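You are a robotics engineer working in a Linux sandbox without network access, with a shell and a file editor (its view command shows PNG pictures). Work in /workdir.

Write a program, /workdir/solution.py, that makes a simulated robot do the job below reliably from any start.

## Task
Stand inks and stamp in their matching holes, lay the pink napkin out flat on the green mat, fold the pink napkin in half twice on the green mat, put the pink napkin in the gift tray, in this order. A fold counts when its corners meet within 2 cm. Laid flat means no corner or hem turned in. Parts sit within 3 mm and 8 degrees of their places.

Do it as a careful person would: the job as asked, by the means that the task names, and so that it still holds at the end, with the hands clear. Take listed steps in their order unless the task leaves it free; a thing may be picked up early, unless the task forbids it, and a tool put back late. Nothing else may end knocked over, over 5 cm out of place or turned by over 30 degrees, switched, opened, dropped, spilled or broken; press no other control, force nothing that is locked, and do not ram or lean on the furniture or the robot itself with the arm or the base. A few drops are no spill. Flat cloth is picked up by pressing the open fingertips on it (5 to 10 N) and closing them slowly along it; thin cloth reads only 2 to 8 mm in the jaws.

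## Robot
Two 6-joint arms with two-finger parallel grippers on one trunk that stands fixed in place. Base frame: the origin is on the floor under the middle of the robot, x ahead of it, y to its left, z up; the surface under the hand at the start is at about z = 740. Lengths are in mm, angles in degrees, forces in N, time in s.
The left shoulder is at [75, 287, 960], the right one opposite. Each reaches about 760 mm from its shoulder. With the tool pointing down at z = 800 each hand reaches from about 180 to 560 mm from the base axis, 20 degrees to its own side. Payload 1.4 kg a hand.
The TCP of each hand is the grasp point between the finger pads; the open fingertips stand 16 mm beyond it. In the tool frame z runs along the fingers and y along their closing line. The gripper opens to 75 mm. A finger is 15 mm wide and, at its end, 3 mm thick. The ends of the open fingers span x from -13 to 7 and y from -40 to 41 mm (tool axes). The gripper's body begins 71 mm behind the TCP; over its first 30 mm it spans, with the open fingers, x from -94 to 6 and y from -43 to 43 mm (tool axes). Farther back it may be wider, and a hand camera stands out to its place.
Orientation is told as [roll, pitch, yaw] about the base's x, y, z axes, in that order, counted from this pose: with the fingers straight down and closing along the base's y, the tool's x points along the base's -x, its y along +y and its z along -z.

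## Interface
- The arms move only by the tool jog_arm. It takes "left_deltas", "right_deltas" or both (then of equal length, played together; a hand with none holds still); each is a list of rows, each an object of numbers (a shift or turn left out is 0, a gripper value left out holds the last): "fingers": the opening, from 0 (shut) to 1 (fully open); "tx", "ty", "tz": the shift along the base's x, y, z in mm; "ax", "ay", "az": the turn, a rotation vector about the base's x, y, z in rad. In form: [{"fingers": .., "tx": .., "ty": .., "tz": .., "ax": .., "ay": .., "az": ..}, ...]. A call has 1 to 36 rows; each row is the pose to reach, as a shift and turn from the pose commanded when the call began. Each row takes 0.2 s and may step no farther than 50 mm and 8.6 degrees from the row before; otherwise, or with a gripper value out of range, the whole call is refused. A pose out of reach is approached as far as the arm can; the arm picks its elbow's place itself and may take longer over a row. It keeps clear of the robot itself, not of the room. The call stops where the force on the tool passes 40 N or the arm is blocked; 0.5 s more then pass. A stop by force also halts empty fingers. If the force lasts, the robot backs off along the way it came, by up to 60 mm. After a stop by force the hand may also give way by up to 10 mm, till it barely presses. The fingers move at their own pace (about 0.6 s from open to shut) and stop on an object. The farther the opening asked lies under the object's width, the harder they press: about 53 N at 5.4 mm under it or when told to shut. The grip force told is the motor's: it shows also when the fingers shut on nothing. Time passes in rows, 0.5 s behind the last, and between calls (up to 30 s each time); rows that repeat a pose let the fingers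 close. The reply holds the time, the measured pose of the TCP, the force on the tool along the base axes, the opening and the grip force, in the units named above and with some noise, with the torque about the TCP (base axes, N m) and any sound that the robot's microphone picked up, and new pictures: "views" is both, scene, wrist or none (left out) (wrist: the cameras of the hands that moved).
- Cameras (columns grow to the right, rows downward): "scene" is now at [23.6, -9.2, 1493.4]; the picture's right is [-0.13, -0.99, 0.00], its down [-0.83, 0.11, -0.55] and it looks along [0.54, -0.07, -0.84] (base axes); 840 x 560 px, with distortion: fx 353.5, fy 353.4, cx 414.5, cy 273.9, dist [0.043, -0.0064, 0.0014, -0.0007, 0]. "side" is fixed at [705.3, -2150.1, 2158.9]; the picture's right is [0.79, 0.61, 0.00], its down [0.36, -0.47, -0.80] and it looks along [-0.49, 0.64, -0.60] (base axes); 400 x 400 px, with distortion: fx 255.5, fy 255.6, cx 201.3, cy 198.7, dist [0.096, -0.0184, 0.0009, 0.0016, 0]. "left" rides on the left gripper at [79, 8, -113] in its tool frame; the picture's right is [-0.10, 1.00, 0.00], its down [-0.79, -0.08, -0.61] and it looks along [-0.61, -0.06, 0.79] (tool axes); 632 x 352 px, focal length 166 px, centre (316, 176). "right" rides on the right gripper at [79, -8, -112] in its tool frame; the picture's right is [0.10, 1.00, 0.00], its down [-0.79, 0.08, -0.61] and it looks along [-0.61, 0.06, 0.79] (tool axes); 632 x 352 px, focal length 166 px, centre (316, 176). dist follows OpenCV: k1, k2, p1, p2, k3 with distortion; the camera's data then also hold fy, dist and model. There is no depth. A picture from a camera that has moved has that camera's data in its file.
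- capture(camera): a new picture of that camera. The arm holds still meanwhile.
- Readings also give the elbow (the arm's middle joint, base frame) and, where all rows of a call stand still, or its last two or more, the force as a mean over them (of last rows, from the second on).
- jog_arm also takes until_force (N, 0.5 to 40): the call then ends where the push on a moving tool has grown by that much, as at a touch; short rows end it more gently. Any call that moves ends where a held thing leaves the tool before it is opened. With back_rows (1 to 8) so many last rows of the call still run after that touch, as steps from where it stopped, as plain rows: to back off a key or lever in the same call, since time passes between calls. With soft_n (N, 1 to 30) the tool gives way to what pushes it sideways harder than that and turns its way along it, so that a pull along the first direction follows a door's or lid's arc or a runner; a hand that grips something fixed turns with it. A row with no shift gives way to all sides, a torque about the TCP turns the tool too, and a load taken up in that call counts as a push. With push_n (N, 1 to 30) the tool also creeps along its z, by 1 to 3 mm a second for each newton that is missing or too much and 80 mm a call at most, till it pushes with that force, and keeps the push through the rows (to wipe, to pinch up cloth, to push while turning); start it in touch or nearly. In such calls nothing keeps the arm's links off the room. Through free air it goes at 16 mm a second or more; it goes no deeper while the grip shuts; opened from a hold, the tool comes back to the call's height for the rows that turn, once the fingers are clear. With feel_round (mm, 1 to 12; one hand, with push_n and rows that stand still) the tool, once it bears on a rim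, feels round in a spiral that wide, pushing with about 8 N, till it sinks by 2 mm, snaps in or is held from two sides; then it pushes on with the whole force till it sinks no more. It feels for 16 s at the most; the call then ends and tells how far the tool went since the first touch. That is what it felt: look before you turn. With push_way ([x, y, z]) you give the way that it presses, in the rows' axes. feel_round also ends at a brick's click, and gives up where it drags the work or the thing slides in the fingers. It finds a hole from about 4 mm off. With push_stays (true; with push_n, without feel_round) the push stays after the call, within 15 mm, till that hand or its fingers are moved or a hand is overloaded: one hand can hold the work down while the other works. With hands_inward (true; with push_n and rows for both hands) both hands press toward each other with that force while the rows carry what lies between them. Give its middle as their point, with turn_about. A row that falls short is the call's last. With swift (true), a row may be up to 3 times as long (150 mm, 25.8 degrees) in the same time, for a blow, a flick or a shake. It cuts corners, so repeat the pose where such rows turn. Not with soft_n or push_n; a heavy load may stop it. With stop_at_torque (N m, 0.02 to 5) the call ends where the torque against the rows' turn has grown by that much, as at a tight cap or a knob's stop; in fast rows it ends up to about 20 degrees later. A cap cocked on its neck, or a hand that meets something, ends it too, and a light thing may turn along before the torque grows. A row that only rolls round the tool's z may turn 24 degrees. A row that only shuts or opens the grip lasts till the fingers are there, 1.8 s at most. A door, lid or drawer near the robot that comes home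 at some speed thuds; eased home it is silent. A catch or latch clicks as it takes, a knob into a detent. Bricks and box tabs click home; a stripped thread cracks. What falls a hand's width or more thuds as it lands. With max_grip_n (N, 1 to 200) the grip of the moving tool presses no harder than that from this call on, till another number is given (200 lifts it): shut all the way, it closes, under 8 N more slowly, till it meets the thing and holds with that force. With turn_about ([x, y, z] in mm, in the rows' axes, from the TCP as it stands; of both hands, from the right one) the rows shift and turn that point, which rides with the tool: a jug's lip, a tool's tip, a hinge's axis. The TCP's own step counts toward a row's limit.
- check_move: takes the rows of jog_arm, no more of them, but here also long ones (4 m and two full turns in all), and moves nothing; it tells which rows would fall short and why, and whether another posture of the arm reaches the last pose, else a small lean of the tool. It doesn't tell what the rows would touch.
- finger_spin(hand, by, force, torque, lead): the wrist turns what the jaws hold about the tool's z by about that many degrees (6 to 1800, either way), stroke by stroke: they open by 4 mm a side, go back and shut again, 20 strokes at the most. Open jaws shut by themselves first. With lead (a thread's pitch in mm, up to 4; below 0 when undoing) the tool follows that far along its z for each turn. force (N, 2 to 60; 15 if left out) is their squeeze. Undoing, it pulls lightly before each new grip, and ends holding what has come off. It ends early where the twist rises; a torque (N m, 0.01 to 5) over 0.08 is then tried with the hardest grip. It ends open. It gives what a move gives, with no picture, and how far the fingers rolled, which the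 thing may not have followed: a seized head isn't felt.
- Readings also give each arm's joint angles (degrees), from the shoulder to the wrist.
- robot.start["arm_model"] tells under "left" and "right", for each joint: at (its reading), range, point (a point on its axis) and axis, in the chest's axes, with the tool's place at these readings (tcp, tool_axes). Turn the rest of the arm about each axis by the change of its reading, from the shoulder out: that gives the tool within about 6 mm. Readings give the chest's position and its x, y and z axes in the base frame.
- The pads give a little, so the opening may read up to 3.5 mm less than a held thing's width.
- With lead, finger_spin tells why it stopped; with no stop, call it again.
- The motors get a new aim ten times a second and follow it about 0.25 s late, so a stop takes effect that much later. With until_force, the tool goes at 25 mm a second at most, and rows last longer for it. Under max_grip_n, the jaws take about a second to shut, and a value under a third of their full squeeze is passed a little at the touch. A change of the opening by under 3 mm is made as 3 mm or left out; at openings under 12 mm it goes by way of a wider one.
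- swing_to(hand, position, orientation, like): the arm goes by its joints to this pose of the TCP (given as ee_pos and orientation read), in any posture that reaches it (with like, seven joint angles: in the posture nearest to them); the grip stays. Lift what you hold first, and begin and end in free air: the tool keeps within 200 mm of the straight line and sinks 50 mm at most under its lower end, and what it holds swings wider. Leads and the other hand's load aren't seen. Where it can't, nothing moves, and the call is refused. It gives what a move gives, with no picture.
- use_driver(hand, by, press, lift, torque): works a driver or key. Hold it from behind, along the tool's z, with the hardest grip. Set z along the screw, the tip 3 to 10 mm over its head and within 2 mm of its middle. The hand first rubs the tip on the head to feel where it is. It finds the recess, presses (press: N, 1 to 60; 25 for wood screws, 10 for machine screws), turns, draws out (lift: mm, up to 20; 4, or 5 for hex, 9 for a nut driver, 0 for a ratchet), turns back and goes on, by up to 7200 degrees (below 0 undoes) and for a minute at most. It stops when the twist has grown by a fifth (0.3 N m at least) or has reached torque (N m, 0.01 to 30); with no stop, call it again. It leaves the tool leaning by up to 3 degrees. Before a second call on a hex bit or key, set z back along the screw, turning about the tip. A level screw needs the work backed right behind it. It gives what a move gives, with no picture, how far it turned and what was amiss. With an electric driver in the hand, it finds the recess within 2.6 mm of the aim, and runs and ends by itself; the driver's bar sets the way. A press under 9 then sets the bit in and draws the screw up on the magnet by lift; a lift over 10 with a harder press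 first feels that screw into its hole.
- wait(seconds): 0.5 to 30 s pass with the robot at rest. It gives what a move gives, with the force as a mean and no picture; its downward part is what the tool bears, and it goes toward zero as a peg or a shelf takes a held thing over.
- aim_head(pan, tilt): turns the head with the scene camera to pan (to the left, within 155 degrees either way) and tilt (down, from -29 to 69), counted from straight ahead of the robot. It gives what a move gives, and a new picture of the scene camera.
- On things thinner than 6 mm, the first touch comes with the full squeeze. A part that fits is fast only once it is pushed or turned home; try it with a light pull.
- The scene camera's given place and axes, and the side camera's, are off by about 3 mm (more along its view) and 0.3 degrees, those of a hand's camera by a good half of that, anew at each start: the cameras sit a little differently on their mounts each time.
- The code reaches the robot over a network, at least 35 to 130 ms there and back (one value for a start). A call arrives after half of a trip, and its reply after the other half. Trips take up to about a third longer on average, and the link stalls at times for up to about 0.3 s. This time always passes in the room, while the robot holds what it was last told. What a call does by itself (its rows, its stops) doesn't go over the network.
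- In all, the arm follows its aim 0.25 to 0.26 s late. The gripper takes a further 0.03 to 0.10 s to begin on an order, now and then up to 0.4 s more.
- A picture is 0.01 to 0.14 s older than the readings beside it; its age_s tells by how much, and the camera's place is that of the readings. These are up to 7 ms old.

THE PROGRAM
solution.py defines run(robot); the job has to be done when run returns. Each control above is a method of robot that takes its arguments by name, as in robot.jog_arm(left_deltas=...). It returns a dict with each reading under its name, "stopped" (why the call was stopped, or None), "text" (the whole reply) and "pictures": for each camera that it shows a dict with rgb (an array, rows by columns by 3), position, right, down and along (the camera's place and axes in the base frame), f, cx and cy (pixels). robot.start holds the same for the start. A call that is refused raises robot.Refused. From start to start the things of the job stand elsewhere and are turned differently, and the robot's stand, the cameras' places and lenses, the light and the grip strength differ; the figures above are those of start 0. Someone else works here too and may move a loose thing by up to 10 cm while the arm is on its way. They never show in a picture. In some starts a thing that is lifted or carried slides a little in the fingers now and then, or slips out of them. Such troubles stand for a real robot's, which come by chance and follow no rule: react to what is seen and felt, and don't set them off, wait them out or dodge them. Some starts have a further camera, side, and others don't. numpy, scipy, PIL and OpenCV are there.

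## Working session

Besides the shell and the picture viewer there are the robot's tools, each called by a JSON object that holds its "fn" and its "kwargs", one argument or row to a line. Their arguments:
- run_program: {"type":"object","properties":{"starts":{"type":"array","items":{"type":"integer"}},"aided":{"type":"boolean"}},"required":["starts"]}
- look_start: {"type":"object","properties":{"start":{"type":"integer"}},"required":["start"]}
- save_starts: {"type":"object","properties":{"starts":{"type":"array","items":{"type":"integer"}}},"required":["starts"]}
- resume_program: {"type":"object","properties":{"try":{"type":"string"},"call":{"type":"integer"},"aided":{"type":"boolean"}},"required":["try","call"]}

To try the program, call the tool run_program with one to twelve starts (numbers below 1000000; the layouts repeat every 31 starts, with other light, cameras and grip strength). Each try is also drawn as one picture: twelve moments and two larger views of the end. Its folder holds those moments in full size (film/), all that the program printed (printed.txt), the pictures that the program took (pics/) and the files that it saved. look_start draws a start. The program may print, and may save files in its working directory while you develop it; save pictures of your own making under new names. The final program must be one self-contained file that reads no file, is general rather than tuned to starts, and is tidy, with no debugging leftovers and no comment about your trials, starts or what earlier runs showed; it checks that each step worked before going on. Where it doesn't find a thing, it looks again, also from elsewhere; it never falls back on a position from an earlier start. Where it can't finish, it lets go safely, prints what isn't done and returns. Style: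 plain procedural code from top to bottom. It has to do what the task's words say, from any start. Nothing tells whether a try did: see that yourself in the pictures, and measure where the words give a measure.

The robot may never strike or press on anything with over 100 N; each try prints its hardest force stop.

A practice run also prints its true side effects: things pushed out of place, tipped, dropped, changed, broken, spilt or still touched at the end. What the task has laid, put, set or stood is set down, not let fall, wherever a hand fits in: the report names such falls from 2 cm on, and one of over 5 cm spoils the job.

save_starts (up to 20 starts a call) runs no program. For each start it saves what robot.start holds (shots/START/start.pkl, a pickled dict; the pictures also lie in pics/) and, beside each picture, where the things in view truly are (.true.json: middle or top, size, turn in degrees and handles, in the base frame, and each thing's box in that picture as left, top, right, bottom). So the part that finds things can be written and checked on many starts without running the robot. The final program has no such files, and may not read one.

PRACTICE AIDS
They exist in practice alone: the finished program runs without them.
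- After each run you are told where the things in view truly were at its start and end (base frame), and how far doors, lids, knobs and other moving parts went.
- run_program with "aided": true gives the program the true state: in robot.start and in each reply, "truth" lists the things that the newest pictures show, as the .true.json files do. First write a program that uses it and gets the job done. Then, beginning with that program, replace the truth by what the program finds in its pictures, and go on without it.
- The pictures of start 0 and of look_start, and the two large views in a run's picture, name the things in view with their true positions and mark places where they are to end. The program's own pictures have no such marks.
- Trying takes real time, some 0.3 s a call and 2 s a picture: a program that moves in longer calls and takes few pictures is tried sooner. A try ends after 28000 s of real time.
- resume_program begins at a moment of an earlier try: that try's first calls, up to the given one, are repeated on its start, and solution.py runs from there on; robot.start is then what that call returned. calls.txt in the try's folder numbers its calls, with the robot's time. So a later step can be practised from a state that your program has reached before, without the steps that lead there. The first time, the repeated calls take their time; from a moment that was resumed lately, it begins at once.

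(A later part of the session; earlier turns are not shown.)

```bash
cd /workdir; ls; ls dev; wc -l dev/*.py; cat dev/p1_base.py
```

```text
dev
mont.py
pics
runs
shots
show_truth.py
solution.py
start0
an1.py
an2.py
an2b.py
an3.py
an4.py
build.py
bv.sh
exp1.py
exp10.py
exp11.py
exp12.py
exp13.py
exp14.py
exp15.py
exp16.py
exp17.py
exp18.py
exp19.py
exp2.py
exp20.py
exp21.py
exp22.py
exp23.py
exp24.py
exp25.py
exp26.py
exp27.py
exp28.py
exp3.py
exp4.py
exp5.py
exp6.py
exp7.py
exp8.py
exp9.py
explib.py
explib_old.py
fit_003_start1.pkl
fit_003_start13.pkl
harness.py
kin.py
kin0.py
lib.py
log.sh
matfit.py
mock.py
old_p5.py
p1_base.py
p2_see.py
p3_parts.py
p4_cloth.py
p5_fold.py
pk.py
rect.py
rv.sh
st.py
t1.py
t10.py
t11.py
t12.py
t13.py
t14.py
t15.py
t16.py
t17.py
t18.py
t19.py
t2.py
t3.py
t4.py
t5.py
t6.py
t7.py
t8.py
t9.py
tv.py
    13 dev/an1.py
    34 dev/an2.py
    35 dev/an2b.py
    23 dev/an3.py
    14 dev/an4.py
    15 dev/build.py
    39 dev/exp1.py
    10 dev/exp10.py
    40 dev/exp11.py
    18 dev/exp12.py
    10 dev/exp13.py
    25 dev/exp14.py
    36 dev/exp15.py
     7 dev/exp16.py
    13 dev/exp17.py
    18 dev/exp18.py
    10 dev/exp19.py
    32 dev/exp2.py
    18 dev/exp20.py
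    24 dev/exp21.py
    20 dev/exp22.py
    16 dev/exp23.py
    14 dev/exp24.py
    13 dev/exp25.py
    15 dev/exp26.py
    18 dev/exp27.py
    20 dev/exp28.py
    18 dev/exp3.py
    18 dev/exp4.py
    30 dev/exp5.py
    36 dev/exp6.py
    23 dev/exp7.py
     8 dev/exp8.py
     7 dev/exp9.py
    25 dev/explib.py
    18 dev/explib_old.py
    53 dev/harness.py
    36 dev/kin.py
    26 dev/kin0.py
    33 dev/lib.py
    93 dev/matfit.py
    36 dev/mock.py
    70 dev/old_p5.py
   588 dev/p1_base.py
   166 dev/p2_see.py
   404 dev/p3_parts.py
   488 dev/p4_cloth.py
    95 dev/p5_fold.py
    18 dev/pk.py
    14 dev/rect.py
     3 dev/st.py
    17 dev/t1.py
    13 dev/t10.py
    23 dev/t11.py
    22 dev/t12.py
    16 dev/t13.py
    17 dev/t14.py
     9 dev/t15.py
    12 dev/t16.py
    19 dev/t17.py
    16 dev/t18.py
    19 dev/t19.py
    13 dev/t2.py
    12 dev/t3.py
    25 dev/t4.py
    30 dev/t5.py
     9 dev/t6.py
    14 dev/t7.py
    23 dev/t8.py
    27 dev/t9.py
     4 dev/tv.py
  3196 total
"""Stands the inks and the stamp in the gift tray, lays the napkin flat, folds it twice and puts it in the tray.

Lengths are in mm and angles in radians unless a name or a comment says degrees.  A pose is (position, rotation
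matrix).  S is the dict that holds the robot, its last reply and all that has been measured so far.
"""
import itertools

import cv2
import numpy as np
from scipy.ndimage import gaussian_filter1d, map_coordinates, maximum_filter1d
from scipy.optimize import least_squares
from scipy.spatial.transform import Rotation

# ---------------------------------------------------------------- the arms

SIDES = {'left': 1, 'right': -1}
DOWN = np.diag([-1.0, 1.0, -1.0])
UP = np.array([0.0, 0.0, 1.0])
JOINT_POINTS = np.array([[60, 0, 919], [80, 0, 960], [80, 0, 1224], [325, 0, 1284], [325, 0, 1210], [325, 0, 1210.0]])
JOINT_AXES = np.array([[0, 0, 1], [0, 1, 0], [0, 1, 0], [0, 1, 0], [1, 0, 0], [0, 0, 1.0]])
HOME_TCP = np.array([281, 0, 1043.7])
JOINT_LOW = np.radians([-140, -80, -68, -172, -80, -112])
JOINT_HIGH = np.radians([140, 110, 80, -5, 80, 112])
BACKLASH = np.radians([0.17, 0.05, 0.02, 0.02, 0.12, 0.07])
STIFFNESS = np.array([80, 80, 80, 10, 10, 10.0])
JOINT_LAG = np.array([0, 0, 0, 0.45, 0.45, 0.45])
TIP = 16.0


def rot(vector):
    return cv2.Rodrigues(np.asarray(vector, float))[0]


def rotvec(R):
    return Rotation.from_matrix(R).as_rotvec()


def unit(v):
    return np.asarray(v, float) / (np.linalg.norm(v, axis=-1, keepdims=True) + 1e-12)


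def heading(v):
    return np.degrees(np.arctan2(v[1], v[0]))


def toward(degrees):
    return np.array([np.cos(np.radians(degrees)), np.sin(np.radians(degrees))])


def wrap(degrees, period=360):
    return (degrees + period / 2) % period - period / 2


def at(xy, z):
    return np.array([xy[0], xy[1], z], float)


def grid(*ranges):
    return np.array(list(itertools.product(*ranges)), float)


def tool(yaw=0.0, lean=0.0, roll=0.0):
    """Fingers down, the hand facing yaw, the fingers leaning ahead by lean and to the left by roll (degrees)."""
    yaw, lean, roll = np.radians([yaw, lean, roll])
    return rot([0, 0, yaw]) @ rot([roll, 0, 0]) @ rot([0, -lean, 0]) @ DOWN


def arm_base(side):
    return np.array([60.0, 300.0 * SIDES[side]])


def forward(side, q):
    R, t = np.eye(3), np.array([0.0, 300.0 * SIDES[side], 0.0])
    for point, axis, angle in zip(JOINT_POINTS, JOINT_AXES, q):
        turn = rot(axis * angle)
        t, R = R @ (point - turn @ point) + t, R @ turn
    return R @ HOME_TCP + t, R @ DOWN


def inverse(side, p, R):
    """Joint angles for a pose; the arm is taken as stretched where the pose is too far."""
    wrist = p + R @ [-44, 0, -166.3] - at(arm_base(side), 960)
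    pan = np.arctan2(wrist[1], wrist[0])
    M = rot([0, 0, -pan]) @ R @ DOWN
    pitch, tilt, spin = np.arctan2(M[0, 2], M[2, 2]), -np.arcsin(np.clip(M[1, 2], -1, 1)), np.arctan2(M[1, 0], M[1, 1])
    r, z = np.hypot(wrist[0], wrist[1]) - 20 + 74 * np.sin(pitch), wrist[2] + 74 * np.cos(pitch)
    upper, fore, span = 264.0, np.hypot(245, 60), np.hypot(r, z)
    shoulder = np.arctan2(r, z) - np.arccos(np.clip((upper ** 2 + span ** 2 - fore ** 2) / (2 * upper * span), -1, 1))
    slope = np.arctan2(r - upper * np.sin(shoulder), z - upper * np.cos(shoulder)) - np.arctan2(245, 60)
    return np.array([pan, shoulder, slope - shoulder, pitch - slope, tilt, spin])


def read_pose(reply, side):
    R = Rotation.from_euler('xyz', reply[side + '_orientation'], degrees=True).as_matrix() @ DOWN
    return np.array(reply[side + '_ee_pos'], float), R


def true_pose(side, model, q):
    """Where the tool is at these joint readings; model holds joint offsets (degrees), base shift, camera errors."""
    p, R = forward(side, q + np.radians(model[:6]))
    return p + model[6:9], R


def joints_for(S, side, p, R):
    model = S['model'][side]
    return inverse(side, p - model[6:9], R) - np.radians(model[:6])


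def margin(S, side, p, R):
    """Degrees that the joints have left to their limits at a pose; below 0 it is out of reach."""
    q = joints_for(S, side, p, R)
    return np.degrees(min((q - JOINT_LOW).min(), (JOINT_HIGH - q).min()))


def joints_read(S, side):
    return inverse(side, *read_pose(S['reply'], side))


def joints_now(S, side):
    q = joints_read(S, side)
    return q - BACKLASH * np.tanh((S['command'][side] - q) / 0.003)


def hand(S, side):
    return true_pose(side, S['model'][side], joints_now(S, side))


def friction(q):
    """By how much each joint's command has to lead it before it moves."""
    reach = 264 * np.sin(q[1]) + 130
    return np.radians([0.25, 0.35 + 0.0042 * max(reach, 60), 1.0, 0.7, 0.85, 0.75])


# ---------------------------------------------------------------- moving

class Trouble(Exception):
    """The job cannot be carried on."""


def send(S, plans, fingers=None, **options):
    """Plays rows of commanded joint angles, one list for each side, and keeps track of the command."""
    count = len(next(iter(plans.values())))
    for first in range(0, count, 36):
        rows = {}
        for side, plan in plans.items():
            p0, R0 = forward(side, S['command'][side])
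            rows[side + '_deltas'] = []
            for k in range(first, min(first + 36, count)):
                p, R = forward(side, plan[k])
                row = dict(zip(('tx', 'ty', 'tz', 'ax', 'ay', 'az'), map(float, np.r_[p - p0, rotvec(R @ R0.T)])))
                if fingers and side in fingers:
                    openings = np.atleast_1d(fingers[side])
                    row['fingers'] = float(np.clip(openings[min(k, len(openings) - 1)] / 75, 0, 1))
                rows[side + '_deltas'].append(row)
        if first + 36 < count:
            S['reply'] = S['robot'].jog_arm(**rows, **dict(options, views='none'))
        else:
            S['reply'] = S['robot'].jog_arm(**rows, **dict({'views': 'none'}, **options))
        for side, plan in plans.items():
            S['command'][side] = plan[min(first + 36, count) - 1]
        if S['reply']['stopped']:
            print('stopped:', S['reply']['stopped'])
            for side in plans:
                S['command'][side] = joints_read(S, side)
                S['aim'][side] = hand(S, side)
            return False
        if 'out of reach' in S['reply']['text']:
            for side in plans:
                start_afresh(S, side)
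            return False
    return True


def start_afresh(S, side):
    """Makes the command known again, after the robot has changed it by itself, by swinging to where the hand is."""
    reply = S['reply']
    S['command'][side] = joints_read(S, side)
    try:
        S['reply'] = S['robot'].swing_to(hand=side, position=list(reply[side + '_ee_pos']), like=list(reply[side + '_joint angles']),
                                         orientation=list(reply[side + '_orientation']))
    except S['robot'].Refused as refusal:
        print('refused:', refusal)
    S['aim'][side] = hand(S, side)


def between(a, b, share):
    return a[0] + (b[0] - a[0]) * share, rot(rotvec(b[1] @ a[1].T) * share) @ a[1]


def move(S, paths, step=38.0, turn=6.5, hold=0, fingers=None, **options):
    """Leads the hands through lists of true poses, with the joints' friction allowed for.  False if stopped."""
    paths = {side: [S['aim'][side]] + (path if isinstance(path, list) else [path]) for side, path in paths.items()}
    poses = {side: [] for side in paths}
    for k in range(len(next(iter(paths.values()))) - 1):
        need = max(max(np.linalg.norm(path[k + 1][0] - path[k][0]) / step,
                       np.degrees(np.linalg.norm(rotvec(path[k + 1][1] @ path[k][1].T))) / turn) for path in paths.values())
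        count = max(1, int(np.ceil(need - 1e-6)))
        for side, path in paths.items():
            poses[side] += [between(path[k], path[k + 1], (i + 1) / count) for i in range(count)]
    plans = {}
    for side, path in paths.items():
        last = joints_read(S, side)
        lead = S['command'][side] - last
        plans[side] = []
        angles = [np.clip(joints_for(S, side, *pose), JOINT_LOW, JOINT_HIGH) for pose in poses[side]]
        for q, after in zip(angles, angles[1:] + angles[-1:]):
            limit = friction(q)
            lead = np.clip(lead + np.clip(5 * (q - last), -0.7 * limit, 0.7 * limit), -limit, limit)
            plans[side].append(q + lead + JOINT_LAG * (after - q))
            last = q
        plans[side] += plans[side][-1:] * hold
        S['aim'][side] = path[-1]
    return send(S, in_small_steps(S, plans), fingers, **options)


def in_small_steps(S, plans):
    """Splits any row that is longer than the robot accepts."""
    result = {side: [] for side in plans}
    last = dict(S['command'])
    for k in range(len(next(iter(plans.values())))):
        count = 1
        for side, plan in plans.items():
            (p0, R0), (p1, R1) = forward(side, last[side]), forward(side, plan[k])
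            need = max(np.linalg.norm(p1 - p0) / 48.5, np.degrees(np.linalg.norm(rotvec(R1 @ R0.T))) / 8.3)
            count = max(count, int(np.ceil(need * 1.2)) if need > 1 else 1)
        for side, plan in plans.items():
            result[side] += [last[side] + (plan[k] - last[side]) * (i + 1) / count for i in range(count)]
            last[side] = plan[k]
    return result


def miss(S, side):
    """How far the fingertips are from where they are meant to be."""
    (p, R), (p_aim, R_aim) = hand(S, side), S['aim'][side]
    return p + TIP * R[:, 2] - p_aim - TIP * R_aim[:, 2]


def settle(S, sides, within=1.5, tries=4):
    """Works off what friction has left between the hands and their aims, the slant of the closing line included."""
    for _ in range(tries):
        plans = {}
        for side in sides:
            slant = np.degrees(hand(S, side)[1][2, 1] - S['aim'][side][1][2, 1])
            if max(np.linalg.norm(miss(S, side)), 4 * abs(slant)) > within:
                goal, q = joints_for(S, side, *S['aim'][side]), joints_read(S, side)
                error = goal - joints_now(S, side)
                way, lead = np.sign(error), S['command'][side] - q
                wanted = q + error + way * np.clip(way * lead, 0.65 * friction(q), friction(q) + np.radians(1.5))
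                plans[side] = [np.where(np.abs(error) > np.radians(0.08), wanted, S['command'][side])] * 2
        if not plans or not send(S, in_small_steps(S, plans)):
            break


def tips_at(point, R):
    """The pose that puts the fingertips at a point."""
    return np.asarray(point, float) - TIP * R[:, 2], R


def reaching(S, side, point, yaw=None, lean=10, spare=10, roll=0):
    """Yaw and lean, as near to the wished ones as reach allows, for the fingertips at a point; None if too far."""
    bearing = heading(point[:2] - arm_base(side))
    yaw = bearing if yaw is None else bearing + wrap(yaw - bearing)
    options = [(extra + 45 * share * abs(yaw - bearing) / 30, yaw + share * (bearing - yaw), lean + extra)
               for share in np.linspace(0, 1, 6) for extra in range(0, 90 - int(lean), 3)]
    for _, turned, leaned in sorted(options):
        if margin(S, side, *tips_at(point, tool(turned, leaned, roll))) > spare:
            return turned, leaned
    return None


def grip(S, openings, rows=3, **options):
    """Moves the fingers to these openings (mm) with the arms at rest."""
    return send(S, {side: [S['command'][side]] * rows for side in openings}, openings, **options)


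def width(S, side):
    return S['reply'][side + '_width']


def parked(side):
    return np.array([270.0, 300.0 if side == 'left' else -400.0, 1130.0]), tool(0 if side == 'left' else -25, 35)


def park(S, sides=tuple(SIDES), **options):
    return move(S, {side: parked(side) for side in sides}, step=44, **options)


# ---------------------------------------------------------------- cameras

def camera_axes(pic):
    u, _, v = np.linalg.svd(np.array([pic['right'], pic['down'], pic['along']], float).T)
    return u @ v


def placed(pic, p, R):
    return dict(pic, position=np.asarray(p, float), right=R[:, 0], down=R[:, 1], along=R[:, 2])


def nudged(pic, x):
    return placed(pic, pic['position'] + x[:3], rot(np.radians(x[3:6])) @ camera_axes(pic))


def project(pic, points):
    c = (np.asarray(points, float) - pic['position']) @ np.array([pic['right'], pic['down'], pic['along']], float).T
    depth = np.maximum(c[..., 2], 1e-3)
    x, y = c[..., 0] / depth, c[..., 1] / depth
    if 'dist' in pic:
        k1, k2, p1, p2, k3 = pic['dist']
        r2 = np.minimum(x * x + y * y, 3.0)
        k = 1 + r2 * (k1 + r2 * (k2 + r2 * k3))
        x, y = x * k + 2 * p1 * x * y + p2 * (r2 + 2 * x * x), y * k + p1 * (r2 + 2 * y * y) + 2 * p2 * x * y
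    return np.stack([x * pic['f'] + pic['cx'], y * pic.get('fy', pic['f']) + pic['cy']], -1)


def rays(pic, pixels):
    K = np.array([[pic['f'], 0, pic['cx']], [0, pic.get('fy', pic['f']), pic['cy']], [0, 0, 1]])
    flat = np.asarray(pixels, float).reshape(-1, 1, 2)
    flat = cv2.undistortPoints(flat, K, np.array(pic.get('dist', np.zeros(5)), float)).reshape(-1, 2)
    return np.c_[flat, np.ones(len(flat))] @ camera_axes(pic).T


def on_plane(pic, pixels, z):
    d = rays(pic, pixels)
    return pic['position'] + d * ((z - pic['position'][2]) / np.minimum(d[:, 2], -1e-3))[:, None]


def in_picture(pic, pixels, border=2):
    height, breadth = pic['rgb'].shape[:2]
    return ((pixels >= border) & (pixels <= [breadth - 1 - border, height - 1 - border])).all(-1)


def sample(image, pixels):
    """The image's values at any array of pixel positions."""
    flat = np.asarray(pixels, float).reshape(-1, 2)
    layers = image[..., None] if image.ndim == 2 else image
    values = np.stack([map_coordinates(layers[..., c], flat.T[::-1], output=np.float32, order=1, mode='nearest')
                       for c in range(layers.shape[2])], -1)
    return values.reshape(np.shape(pixels)[:-1] + image.shape[2:])


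def mounted(pic, mount, side, model, q):
    """A hand camera's picture with the place that the arm's model gives it."""
    p, R = true_pose(side, model, q)
    return placed(pic, p + R @ (mount[0] + model[9:12]), R @ rot(np.radians(model[12:15])) @ mount[1])


def hand_picture(S, side):
    """A new picture of a hand's camera, placed where that camera truly is."""
    S['reply'] = S['robot'].jog_arm(**{side + '_deltas': [{}]}, views='wrist')
    pic = S['reply']['pictures'][side]
    p, R = read_pose(S['reply'], side)
    S['mount'][side] = R.T @ (np.array(pic['position'], float) - p), R.T @ camera_axes(pic)
    return dict(mounted(pic, S['mount'][side], side, S['model'][side], joints_now(S, side)), side=side,
                white=S['white'].get(side))


def head_picture(S):
    pic = S['robot'].capture(camera='scene')['pictures']['scene']
    return nudged(dict(pic, position=np.array(pic['position'], float), white=S['white'].get('head')), S['head error'])


# ---------------------------------------------------------------- the mat, and calibrating on its grid

TABLE_Z = 740.0
MAT_Z = 742.0
MAT_SIZE = np.array([380.0, 420.0])
GRID_SHARE = 0.9434


def to_frame(frame, points):
    """Points in a flat frame (x, y, turn)."""
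    c, s = np.cos(frame[2]), np.sin(frame[2])
    return (np.asarray(points, float)[..., :2] - frame[:2]) @ np.array([[c, -s], [s, c]])


def from_frame(frame, points, z):
    c, s = np.cos(frame[2]), np.sin(frame[2])
    xy = np.asarray(points, float) @ np.array([[c, s], [-s, c]]) + frame[:2]
    return np.concatenate([xy, np.broadcast_to(z, xy.shape[:-1])[..., None]], -1)


def smooth(pic, sigma=1.0):
    return cv2.GaussianBlur(pic['rgb'].astype(np.float32), (0, 0), sigma)


def square(size):
    return np.ones((size, size), np.uint8)


def mat_mask(pic):
    red, green, blue = np.moveaxis(smooth(pic), -1, 0)
    mask = (((green - red) / (green + red + 20) > 0.09) & (green > 0.95 * blue)).astype(np.uint8)
    mask = cv2.morphologyEx(cv2.morphologyEx(mask, cv2.MORPH_CLOSE, square(5)), cv2.MORPH_OPEN, square(5))
    count, labels, stats, _ = cv2.connectedComponentsWithStats(mask)
    if count < 2:
        return mask
    return np.isin(labels, 1 + np.flatnonzero(stats[1:, 4] > 0.1 * stats[1:, 4].max())).astype(np.uint8)


def mat_rim(pic, mask):
    """Pixels where the mat borders on the bare table."""
    outlines = cv2.findContours(mask, cv2.RETR_EXTERNAL, cv2.CHAIN_APPROX_NONE)[0]
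    if not outlines:
        return np.zeros((0, 2))
    rim = np.vstack([outline[:, 0] for outline in outlines]).astype(float)
    rim = rim[in_picture(pic, rim, 5)][::2]
    soft = cv2.GaussianBlur(mask.astype(np.float32), (0, 0), 2)
    inward = sample(np.dstack([cv2.Sobel(soft, -1, 1, 0), cv2.Sobel(soft, -1, 0, 1)]), rim)
    inward /= np.linalg.norm(inward, axis=1)[:, None] + 1e-6
    image = smooth(pic)
    greenness = (image[..., 1] - image[..., 0]) / (image[..., 1] + image[..., 0] + 20)
    sharp = sample(greenness, rim + 2.5 * inward) - sample(greenness, rim - 2.5 * inward) > 0.12
    red, green, blue = sample(image, rim - 4 * inward).T
    bare = (green > 0.95 * np.median(image[..., 1][mask > 0])) & (red + blue < 2.14 * green) & (blue > 0.64 * red)
    return rim[sharp & bare]


def off_rim(mat, points):
    return (np.abs(to_frame(mat, points)) - MAT_SIZE / 2).max(-1)


def softened(errors, scale):
    return np.sign(errors) * scale * np.sqrt(np.log1p((errors / scale) ** 2))


def grid_marks(pic, mat, mask, reach):
    """Points of the mat's grid lines, the pixels where those lines show, and the lines' normals in the picture."""
    lines = np.linspace(-0.5, 0.5, 17) * GRID_SHARE
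    middles = (lines[1:] + lines[:-1]) / 2
    a, b = [v.ravel() for v in np.meshgrid(lines, np.r_[middles - 0.01, middles + 0.01])]
    marks, across = np.r_[np.c_[a, b], np.c_[b, a]] * MAT_SIZE, np.repeat(np.eye(2), len(a), 0)
    offsets = np.arange(-11, 11.01, 0.5)
    scans = project(pic, from_frame(mat, marks[:, None] + across[:, None] * offsets[:, None], MAT_Z))
    along = project(pic, from_frame(mat, marks + across[:, ::-1], MAT_Z)) - scans[:, 22]
    normals = along[:, ::-1] * [-1, 1] / (np.linalg.norm(along, axis=1)[:, None] + 1e-9)
    usable = in_picture(pic, scans).all(1) & (np.abs(((scans[:, 24] - scans[:, 22]) * normals).sum(1)) > 0.25)
    marks, scans, normals = marks[usable], scans[usable], normals[usable]
    light = smooth(pic, 0.7)[..., :2].sum(2)
    profiles = map_coordinates(light - cv2.GaussianBlur(light, (0, 0), 1.8), [scans[..., 1], scans[..., 0]], order=3)
    n, i = np.arange(len(marks)), np.argmax(np.where(np.abs(offsets) <= reach, profiles, -99), 1).clip(1, 43)
    before, peak, after = profiles[n, i - 1], profiles[n, i], profiles[n, i + 1]
    shift = np.clip(0.5 * (before - after) / np.minimum(before - 2 * peak + after, -1e-6), -1, 1)
    found = scans[n, i] + shift[:, None] * (scans[n, i + 1] - scans[n, i - 1]) / 2
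    good = (peak > 2.5) & (peak >= before) & (peak >= after) & (sample(cv2.erode(mask, square(5)), found) > 0.5)
    return marks[good], found[good], normals[good]


def find_mat(pic):
    """The mat's frame and the head camera's small error, or None."""
    mask = mat_mask(pic)
    rim_pixels = mat_rim(pic, mask)
    if len(rim_pixels) < 60:
        return None
    rim = on_plane(pic, rim_pixels, MAT_Z)
    inside = on_plane(pic, np.argwhere(mask)[::7, ::-1], MAT_Z)[:, :2].astype(np.float32)
    middle, _, turn = cv2.minAreaRect(inside)
    best = None
    for quarter in (0, 90):
        mat = np.r_[middle, np.radians(wrap(turn + quarter, 180))]
        for scale in (10, 2):
            mat = least_squares(lambda m: softened(off_rim(m, rim), scale), mat, x_scale=[1, 1, 0.01]).x
        x = np.r_[np.zeros(6), mat]
        for reach, scale in ((10, 2), (6, 0.6), (3, 0.3)):
            marks, found, normals = grid_marks(nudged(pic, x), x[6:], mask, reach)
            fit = least_squares(lambda v: np.r_[softened(((project(nudged(pic, v), from_frame(v[6:], marks, MAT_Z))
                                                           - found) * normals).sum(1), scale),
                                                v[:6] / [3, 3, 4, 0.3, 0.3, 0.3] * 0.4], x, x_scale='jac')
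            x = fit.x
        score = np.sum(np.abs(fit.fun[:-6]) < 0.35)
        on_rim = np.mean(np.abs(off_rim(x[6:], on_plane(nudged(pic, x), rim_pixels, MAT_Z))) < 8)
        if score > max(150, 0.7 * len(marks)) and on_rim > 0.75 and (best is None or score > best[0]):
            best = score, x[6:], x[:6]
    return best and best[1:]


def place_by_mat(pic, mat, rough):
    """The picture with its camera placed by the mat's grid, or None.  rough: the rim is matched first."""
    mask = mat_mask(pic)
    rim = mat_rim(pic, mask)
    if rough:
        rim = rim[np.abs(off_rim(mat, on_plane(pic, rim, MAT_Z))) < 80] if len(rim) else rim
        if len(rim) < 40:
            return None
        weight = 250 / np.linalg.norm(on_plane(pic, rim, MAT_Z) - pic['position'], axis=1)
        x = np.zeros(6)
        for scale in (20, 6, 2):
            x = least_squares(lambda v: np.r_[0.3 * softened(off_rim(mat, on_plane(nudged(pic, v), rim, MAT_Z)) * weight,
                                                             scale), v / [4, 4, 4, 2.5, 2.5, 2.5]], x).x
        pic = nudged(pic, x)
    for reach, scale in ((10, 2), (8, 1), (5, 0.4), (3, 0.3))[0 if rough else 2:]:
        marks, found, normals = grid_marks(pic, mat, mask, reach)
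        if len(marks) < 150:
            return None
        points = from_frame(mat, marks, MAT_Z)
        fit = least_squares(lambda v: np.r_[((project(nudged(pic, v), points) - found) * normals).sum(1), v * 0.03],
                            np.zeros(6), loss='cauchy', f_scale=scale)
        pic = nudged(pic, fit.x)
    if np.mean(np.abs(fit.fun[:-6]) < 0.5) < 0.85:
        return None
    if rough and np.mean(np.abs(off_rim(mat, on_plane(pic, rim, MAT_Z))) > 12) > 0.15:
        return None
    return pic


def table_white(pic, mat):
    """The colour in which this camera shows the white table round the mat."""
    points = from_frame(mat, grid(np.arange(-220, 300, 15), np.arange(-400, 400, 15)), TABLE_Z)
    pixels = project(pic, points[off_rim(mat, points) > 15])
    colours = sample(smooth(pic), pixels[in_picture(pic, pixels)])
    colours = colours[(colours.min(1) > 0.62 * colours.max(1)) & (colours.max(1) < 252)]
    if len(colours) < 10:
        return np.full(3, 200, np.float32)
    return np.median(colours[colours[:, 1] > 0.7 * np.percentile(colours[:, 1], 80)], 0)


def learn_from(S, side, pic, rough=False):
    """Improves the arm's model by a hand picture that shows the mat.  False if the grid was not found."""
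    seen = place_by_mat(pic, S['mat'], rough)
    if seen is None:
        return False
    S['sightings'][side].append((joints_now(S, side), seen['position'], camera_axes(seen)))
    mount = S['mount'][side]

    def errors(model):
        parts = [model / np.r_[0.6, 1, 1.2, 3, 3, 3, 12, 12, 8, 1.5, 1.5, 2.5, 0.25, 0.25, 0.25] * 0.6]
        for q, position, axes in S['sightings'][side][-24:]:
            guess = mounted({}, mount, side, model, q)
            turn = rotvec(camera_axes(guess) @ axes.T)
            shift = guess['position'] - position + np.cross(turn, -axes @ mount[1].T @ mount[0])
            parts.append(softened(np.r_[shift, 5 * np.degrees(turn)], 8 if rough else 2))
        return np.concatenate(parts)

    goal = joints_for(S, side, *S['aim'][side])
    S['model'][side] = least_squares(errors, S['model'][side]).x
    S['aim'][side] = true_pose(side, S['model'][side], goal)
    return True


def calibrate(S, side):
    """Shows the mat to a hand's camera from several sides and fits the arm's model to it."""
    sign, whites = SIDES[side], []
    views = [(20, 70, 930, 0, 5, 0), (110, 0, 900, 45, 28, 0), (30, -60, 880, -15, 15, 0), (-40, 40, 850, -55, 0, 8),
             (-60, 130, 840, 20, 0, -10), (120, 130, 850, -30, 30, 0), (0, 0, 960, 0, 10, 0), (50, 100, 900, 30, 15, 0)]
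    for count, (ahead, aside, z, turn, lean, roll) in enumerate(views):
        if count >= 6 and len(S['sightings'][side]) >= 5:
            break
        p = np.array([S['mat'][0] + ahead, np.clip(S['mat'][1] + sign * aside, -150, 150), z])
        p[1] = sign * max(sign * p[1], -70)
        bearing = heading(p[:2] - arm_base(side))
        for extra in range(0, 40, 4):
            R = tool(bearing, lean + extra, sign * roll) @ rot([0, 0, np.radians(sign * turn + bearing / 2)])
            if margin(S, side, p, R) > 8:
                break
            p[:2] -= 8 * toward(bearing)
        move(S, {side: (p, R)}, step=44, hold=1, fingers={side: 75})
        pic = hand_picture(S, side)
        learn_from(S, side, pic, rough=True)
        whites.append(table_white(pic, S['mat']))
    S['white'][side] = np.median(whites, 0)
    if len(S['sightings'][side]) < 3:
        raise Trouble(f'the {side} hand camera does not find the grid of the mat')


def begin(robot):
    S = {'robot': robot, 'reply': robot.start, 'head error': np.zeros(6), 'mount': {}, 'white': {}, 'dice': np.random.default_rng(0),
         'model': {side: np.zeros(15) for side in SIDES}, 'sightings': {side: [] for side in SIDES}}
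    S['command'] = {side: joints_read(S, side) for side in SIDES}
    S['aim'] = {side: hand(S, side) for side in SIDES}
    return S


def get_ready(S):
    """Clears the head's view, finds the mat and calibrates both arms on it."""
    park(S)
    for pan, tilt in ((0, 58), (0, 52), (10, 60), (-10, 60)):
        S['reply'] = S['robot'].aim_head(pan=pan, tilt=tilt)
        pic = S['reply']['pictures']['scene']
        found = find_mat(dict(pic, position=np.array(pic['position'], float)))
        if found:
            break
    else:
        raise Trouble('the green mat is not in view')
    S['mat'], S['head error'] = found
    S['white']['head'] = table_white(pic, S['mat'])
    for side in SIDES:
        calibrate(S, side)
        park(S, [side])
```

```bash
cd /workdir; cat dev/p2_see.py
```

```text
# ---------------------------------------------------------------- finding the inks, the stamp and the tray

# Hue (degrees), its spread and the saturation of each colour, with the table taken as white.
COLOURS = {'blue': (-133, 25, 0.45), 'red': (-3, 13, 0.45), 'yellow': (46, 9, 0.55), 'green': (126, 27, 0.28),
           'brown': (28, 10, 0.42), 'pink': (-32, 24, 0.13)}
# The parts' shapes as (radius, height) from the foot up: sides and ends of the coloured outline, arcs that show as
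# edges (1: the far half, -1: the near half), heights of solid colour and of the label, and (height, width) to grip at.
INK = {'radius': 13, 'sides': [(13, 5), (13, 31), (13, 34), (13, 37), (10, 50), (10, 53), (10, 56)],
       'ends': [(10, 58, 1), (13, 1.5, -1)], 'arcs': [(13, 9.4, -1), (13, 28.2, -1), (10, 58, -1)],
       'solid': (33, 42, 50), 'label': (15, 22), 'grips': ((28, 26), (44, 20))}
STAMP = {'radius': 15, 'sides': [(15, 6), (15, 11), (15, 16), (15, 21), (7.7, 33), (12, 47), (12, 50)],
         'ends': [(11, 53, 1), (15, 3, -1)], 'arcs': [(15, 22, -1)],
         'solid': (10, 20, 32), 'label': (), 'grips': ((32, 23), (40, 23))}
PARTS = {'blue': INK, 'red': INK, 'yellow': INK, 'green': INK, 'brown': STAMP}
# The tray in its own frame: outer half size, the holes with their rings' outer radii, and the free floor.
TRAY_HALF = np.array([105.0, 140.0])
HOLES = {'blue': (-80.3, -106.3), 'red': (-41.2, -106.3), 'yellow': (-2.0, -106.3), 'green': (37.1, -106.3),
         'brown': (78.3, -106.3)}
RINGS = {'blue': 18.7, 'red': 18.7, 'yellow': 18.7, 'green': 18.7, 'brown': 20.7}
FLOOR_MIDDLE = np.array([0.0, 31.0])
STRIP_Z = 763.0
FLOOR_Z = 745.0
RIM_Z = 768.0


def likeness(pic, *colours):
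    """For each pixel, from 0 to 1, how much it has one of these colours."""
    hue, saturation, value = cv2.split(cv2.cvtColor(np.float32(smooth(pic, 0.7) / pic['white']), cv2.COLOR_RGB2HSV))
    return np.max([np.exp(-(wrap(hue - middle) / spread) ** 4) * np.minimum(saturation * value / (value + 0.05) / full, 1)
                   for middle, spread, full in map(COLOURS.get, colours)], 0)


def edge_pixels(pic, sides, arcs, feet, axes, step):
    """Pixels just inside and just outside of a part's edges, for each of these feet and axes."""
    view = feet + 30 * axes - pic['position']
    aside = unit(np.cross(axes, view))
    upward = unit(np.cross(view, aside))
    ahead = np.cross(aside, axes)
    ahead *= np.sign((ahead * upward).sum(1))[:, None]
    marks = [(way * r, 0, h, way, 0) for r, h in sides for way in (-1, 1)]
    marks += [(r * np.cos(a), way * r * np.sin(a), h, np.cos(a), way * np.sin(a))
              for r, h, way in arcs for a in np.radians([30, 50, 70, 90, 110, 130, 150])]
    marks = np.array(marks)
    points = feet[:, None] + marks[:, :3] @ np.stack([aside, ahead, axes], 1)
    outward = step * np.linalg.norm(view, axis=1)[:, None, None] / pic['f'] * (marks[:, 3:] @ np.stack([aside, upward], 1))
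    return project(pic, points - outward), project(pic, points + outward)


def part_scores(pic, image, shape, feet, axes):
    """How well a part, with its foot and axis at each of these places, fits the image of its colour."""
    inside, outside = edge_pixels(pic, shape['sides'], shape['ends'], feet, axes, 1.4)
    solid = sample(image, project(pic, feet[:, None] + axes[:, None] * np.array(shape['solid'])[:, None]))
    score = (sample(image, inside) - sample(image, outside)).mean(1) * solid.mean(1)
    facing = unit(np.cross(np.cross(axes, pic['position'] - feet), axes))
    for h in shape['label']:
        score *= 1 - 0.3 * sample(image, project(pic, feet + h * axes + shape['radius'] * facing))
    return score * in_picture(pic, project(pic, feet + 30 * axes))


def fit_part(pic, shape, foot, axis, free):
    """Sets a part's foot and axis exactly on the edges in the picture; free: rows of (shift, change of the axis)."""
    image = np.log(smooth(pic, 0.6) + 25)
    for size, reach in ((1.0, 6), (0.5, 2), (0.25, 2)):
        steps = size * grid(*[range(-reach, reach + 1)] * len(free)) @ np.array(free, float)
        feet, axes = foot + steps[:, :3], unit(axis + steps[:, 3:])
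        inside, outside = edge_pixels(pic, shape['sides'], shape['ends'] + shape['arcs'], feet, axes, 0.8)
        scores = np.sqrt(np.linalg.norm(sample(image, inside) - sample(image, outside), axis=-1) + 0.02).mean(1)
        foot, axis = feet[scores.argmax()], axes[scores.argmax()]
    return foot, axis, scores.max()


def best_places(scores, places, apart, count):
    """The best scores, with their places, that lie some way apart."""
    found, scores = [], scores.copy()
    while len(found) < count and len(scores) and scores.max() > 0.08:
        found.append((scores.max(), places[scores.argmax()]))
        scores[np.linalg.norm(places[:, :2] - found[-1][1][:2], axis=1) < apart] = 0
    return found


def standing_parts(pic, colour, low, high, z=TABLE_Z + 1):
    """Scores and foot points of the likeliest places, within a box, where this part stands."""
    image, shape = likeness(pic, colour), PARTS[colour]
    feet = grid(np.arange(low[0], high[0], 2.5), np.arange(low[1], high[1], 2.5), [z])
    feet = feet[sample(image, project(pic, feet + UP * shape['solid'][1])) > 0.4]
    found = []
    for _, foot in best_places(part_scores(pic, image, shape, feet, np.tile(UP, (len(feet), 1))), feet, 20, 4):
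        near = foot + grid(np.arange(-3, 3.1, 0.4), np.arange(-3, 3.1, 0.4), [0])
        scores = part_scores(pic, image, shape, near, np.tile(UP, (len(near), 1)))
        found.append((scores.max(), near[scores > 0.97 * scores.max()].mean(0)))
    return sorted(found, key=lambda entry: -entry[0])


def circle(middle, radius, count):
    turns = np.linspace(0, 2 * np.pi, count, endpoint=False)
    return np.asarray(middle, float) + radius * np.c_[np.cos(turns), np.sin(turns)]


def tray_scores(pic, images, frames):
    """How well the tray fits the picture in each of these frames: rings on a white strip, and a brown floor."""
    def seen(image, points, z):
        c, s = np.cos(frames[:, 2:]), np.sin(frames[:, 2:])
        x, y = frames[:, :1] + c * points[:, 0] - s * points[:, 1], frames[:, 1:2] + s * points[:, 0] + c * points[:, 1]
        return sample(image, project(pic, np.stack([x, y, np.full_like(x, z)], -1))).mean(1)

    rings = np.mean([seen(images[colour], circle(hole, RINGS[colour] - 2.3, 12), STRIP_Z) for colour, hole in HOLES.items()], 0)
    strip = seen(images['any'], grid(np.linspace(-90, 90, 9), [-131, -81]), STRIP_Z)
    floor = seen(images['brown'], grid([-85, 0, 85], [-50, 30, 120]), STRIP_Z - 10)
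    return rings * (1 - strip) * (0.5 + 0.5 * floor)


def find_tray(pic, low, high):
    """The tray's frame, with its middle looked for within a box, or None."""
    images = {colour: likeness(pic, colour) for colour in HOLES}
    images['any'] = np.max(list(images.values()), 0)
    middles = grid(np.arange(low[0] - 130, high[0] + 130, 5), np.arange(low[1] - 130, high[1] + 130, 5), [STRIP_Z])
    frames = []
    for colour in ('blue', 'red', 'yellow'):
        near = middles[sample(cv2.dilate(images[colour], square(9)), project(pic, middles)) > 0.3]
        ring = np.c_[circle((0, 0), 16, 12), np.zeros(12)]
        for _, middle in best_places(sample(images[colour], project(pic, near[:, None] + ring)).mean(1), near, 8, 8):
            frames += [np.r_[from_frame(np.r_[middle[:2], turn], -np.array(HOLES[colour]), 0)[:2], turn]
                       for turn in np.radians(np.arange(0, 360, 3))]
    if not frames:
        return None
    frames = np.array(frames)
    for size in (3, 1.5, 0.7):
        best = frames[tray_scores(pic, images, frames).argmax()]
        strip = from_frame(best, [0, -106], 0)[:2]
        frames = np.array([np.r_[from_frame(np.r_[strip + size * v[:2], best[2] + size * v[2] / 120], [0, 106], 0)[:2],
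                                 best[2] + size * v[2] / 120] for v in grid(*[range(-2, 3)] * 3)])
    scores = tray_scores(pic, images, frames)
    return frames[scores.argmax()] if scores.max() > 0.25 else None


def place_by_tray(pic, tray, filled):
    """The picture with its camera placed by those parts of the rings that the filled holes leave in view, or None."""
    light = (smooth(pic, 0.6) / pic['white']).min(2)
    to_white = np.array([way for way in circle((0, 0), 1, 48) if abs(way[1]) > 0.35] * len(HOLES))
    count = len(to_white) // len(HOLES)
    marks = np.repeat(list(HOLES.values()), count, 0) + np.repeat(list(RINGS.values()), count)[:, None] * to_white
    sight = (to_frame(tray, pic['position']) - marks) / (pic['position'][2] - STRIP_Z)
    in_view = np.ones(len(marks), bool)
    for colour, height in itertools.product(filled, range(8, 41, 8)):
        in_view &= np.linalg.norm(marks + height * sight - HOLES[colour], axis=1) > 16.5
    marks, to_white, seen = marks[in_view], to_white[in_view], pic
    for reach in (6, 3, 1.5):
        offsets = np.arange(-reach - 1, reach + 1.01, 0.25)
        scans = project(seen, from_frame(tray, marks[:, None] + to_white[:, None] * offsets[:, None], STRIP_Z))
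        profiles = sample(light, scans)
        rise = profiles[:, 8:] - profiles[:, :-8]
        weights = np.maximum(rise - 0.7 * rise.max(1, keepdims=True), 0) + 1e-9
        found = (weights[..., None] * scans[:, 4:-4]).sum(1) / weights.sum(1)[:, None]
        good = in_picture(pic, scans).all(1) & (rise.max(1) > 0.2 * profiles.max(1)) & (profiles.max(1) > 0.2)
        if good.sum() < 20:
            return None

        def errors(v):
            off = to_frame(tray, on_plane(nudged(pic, v), found[good], STRIP_Z)) - marks[good]
            return np.r_[softened((off * to_white[good]).sum(1) - v[6], 0.15 * reach), v / [8, 8, 3, 0.7, 0.7, 2, 0.3] * 0.5]

        fit = least_squares(errors, np.zeros(7))
        seen = nudged(pic, fit.x)
    return seen if np.sum(np.abs(fit.fun[:-7]) < 0.3) > max(20, 0.6 * good.sum()) else None
```

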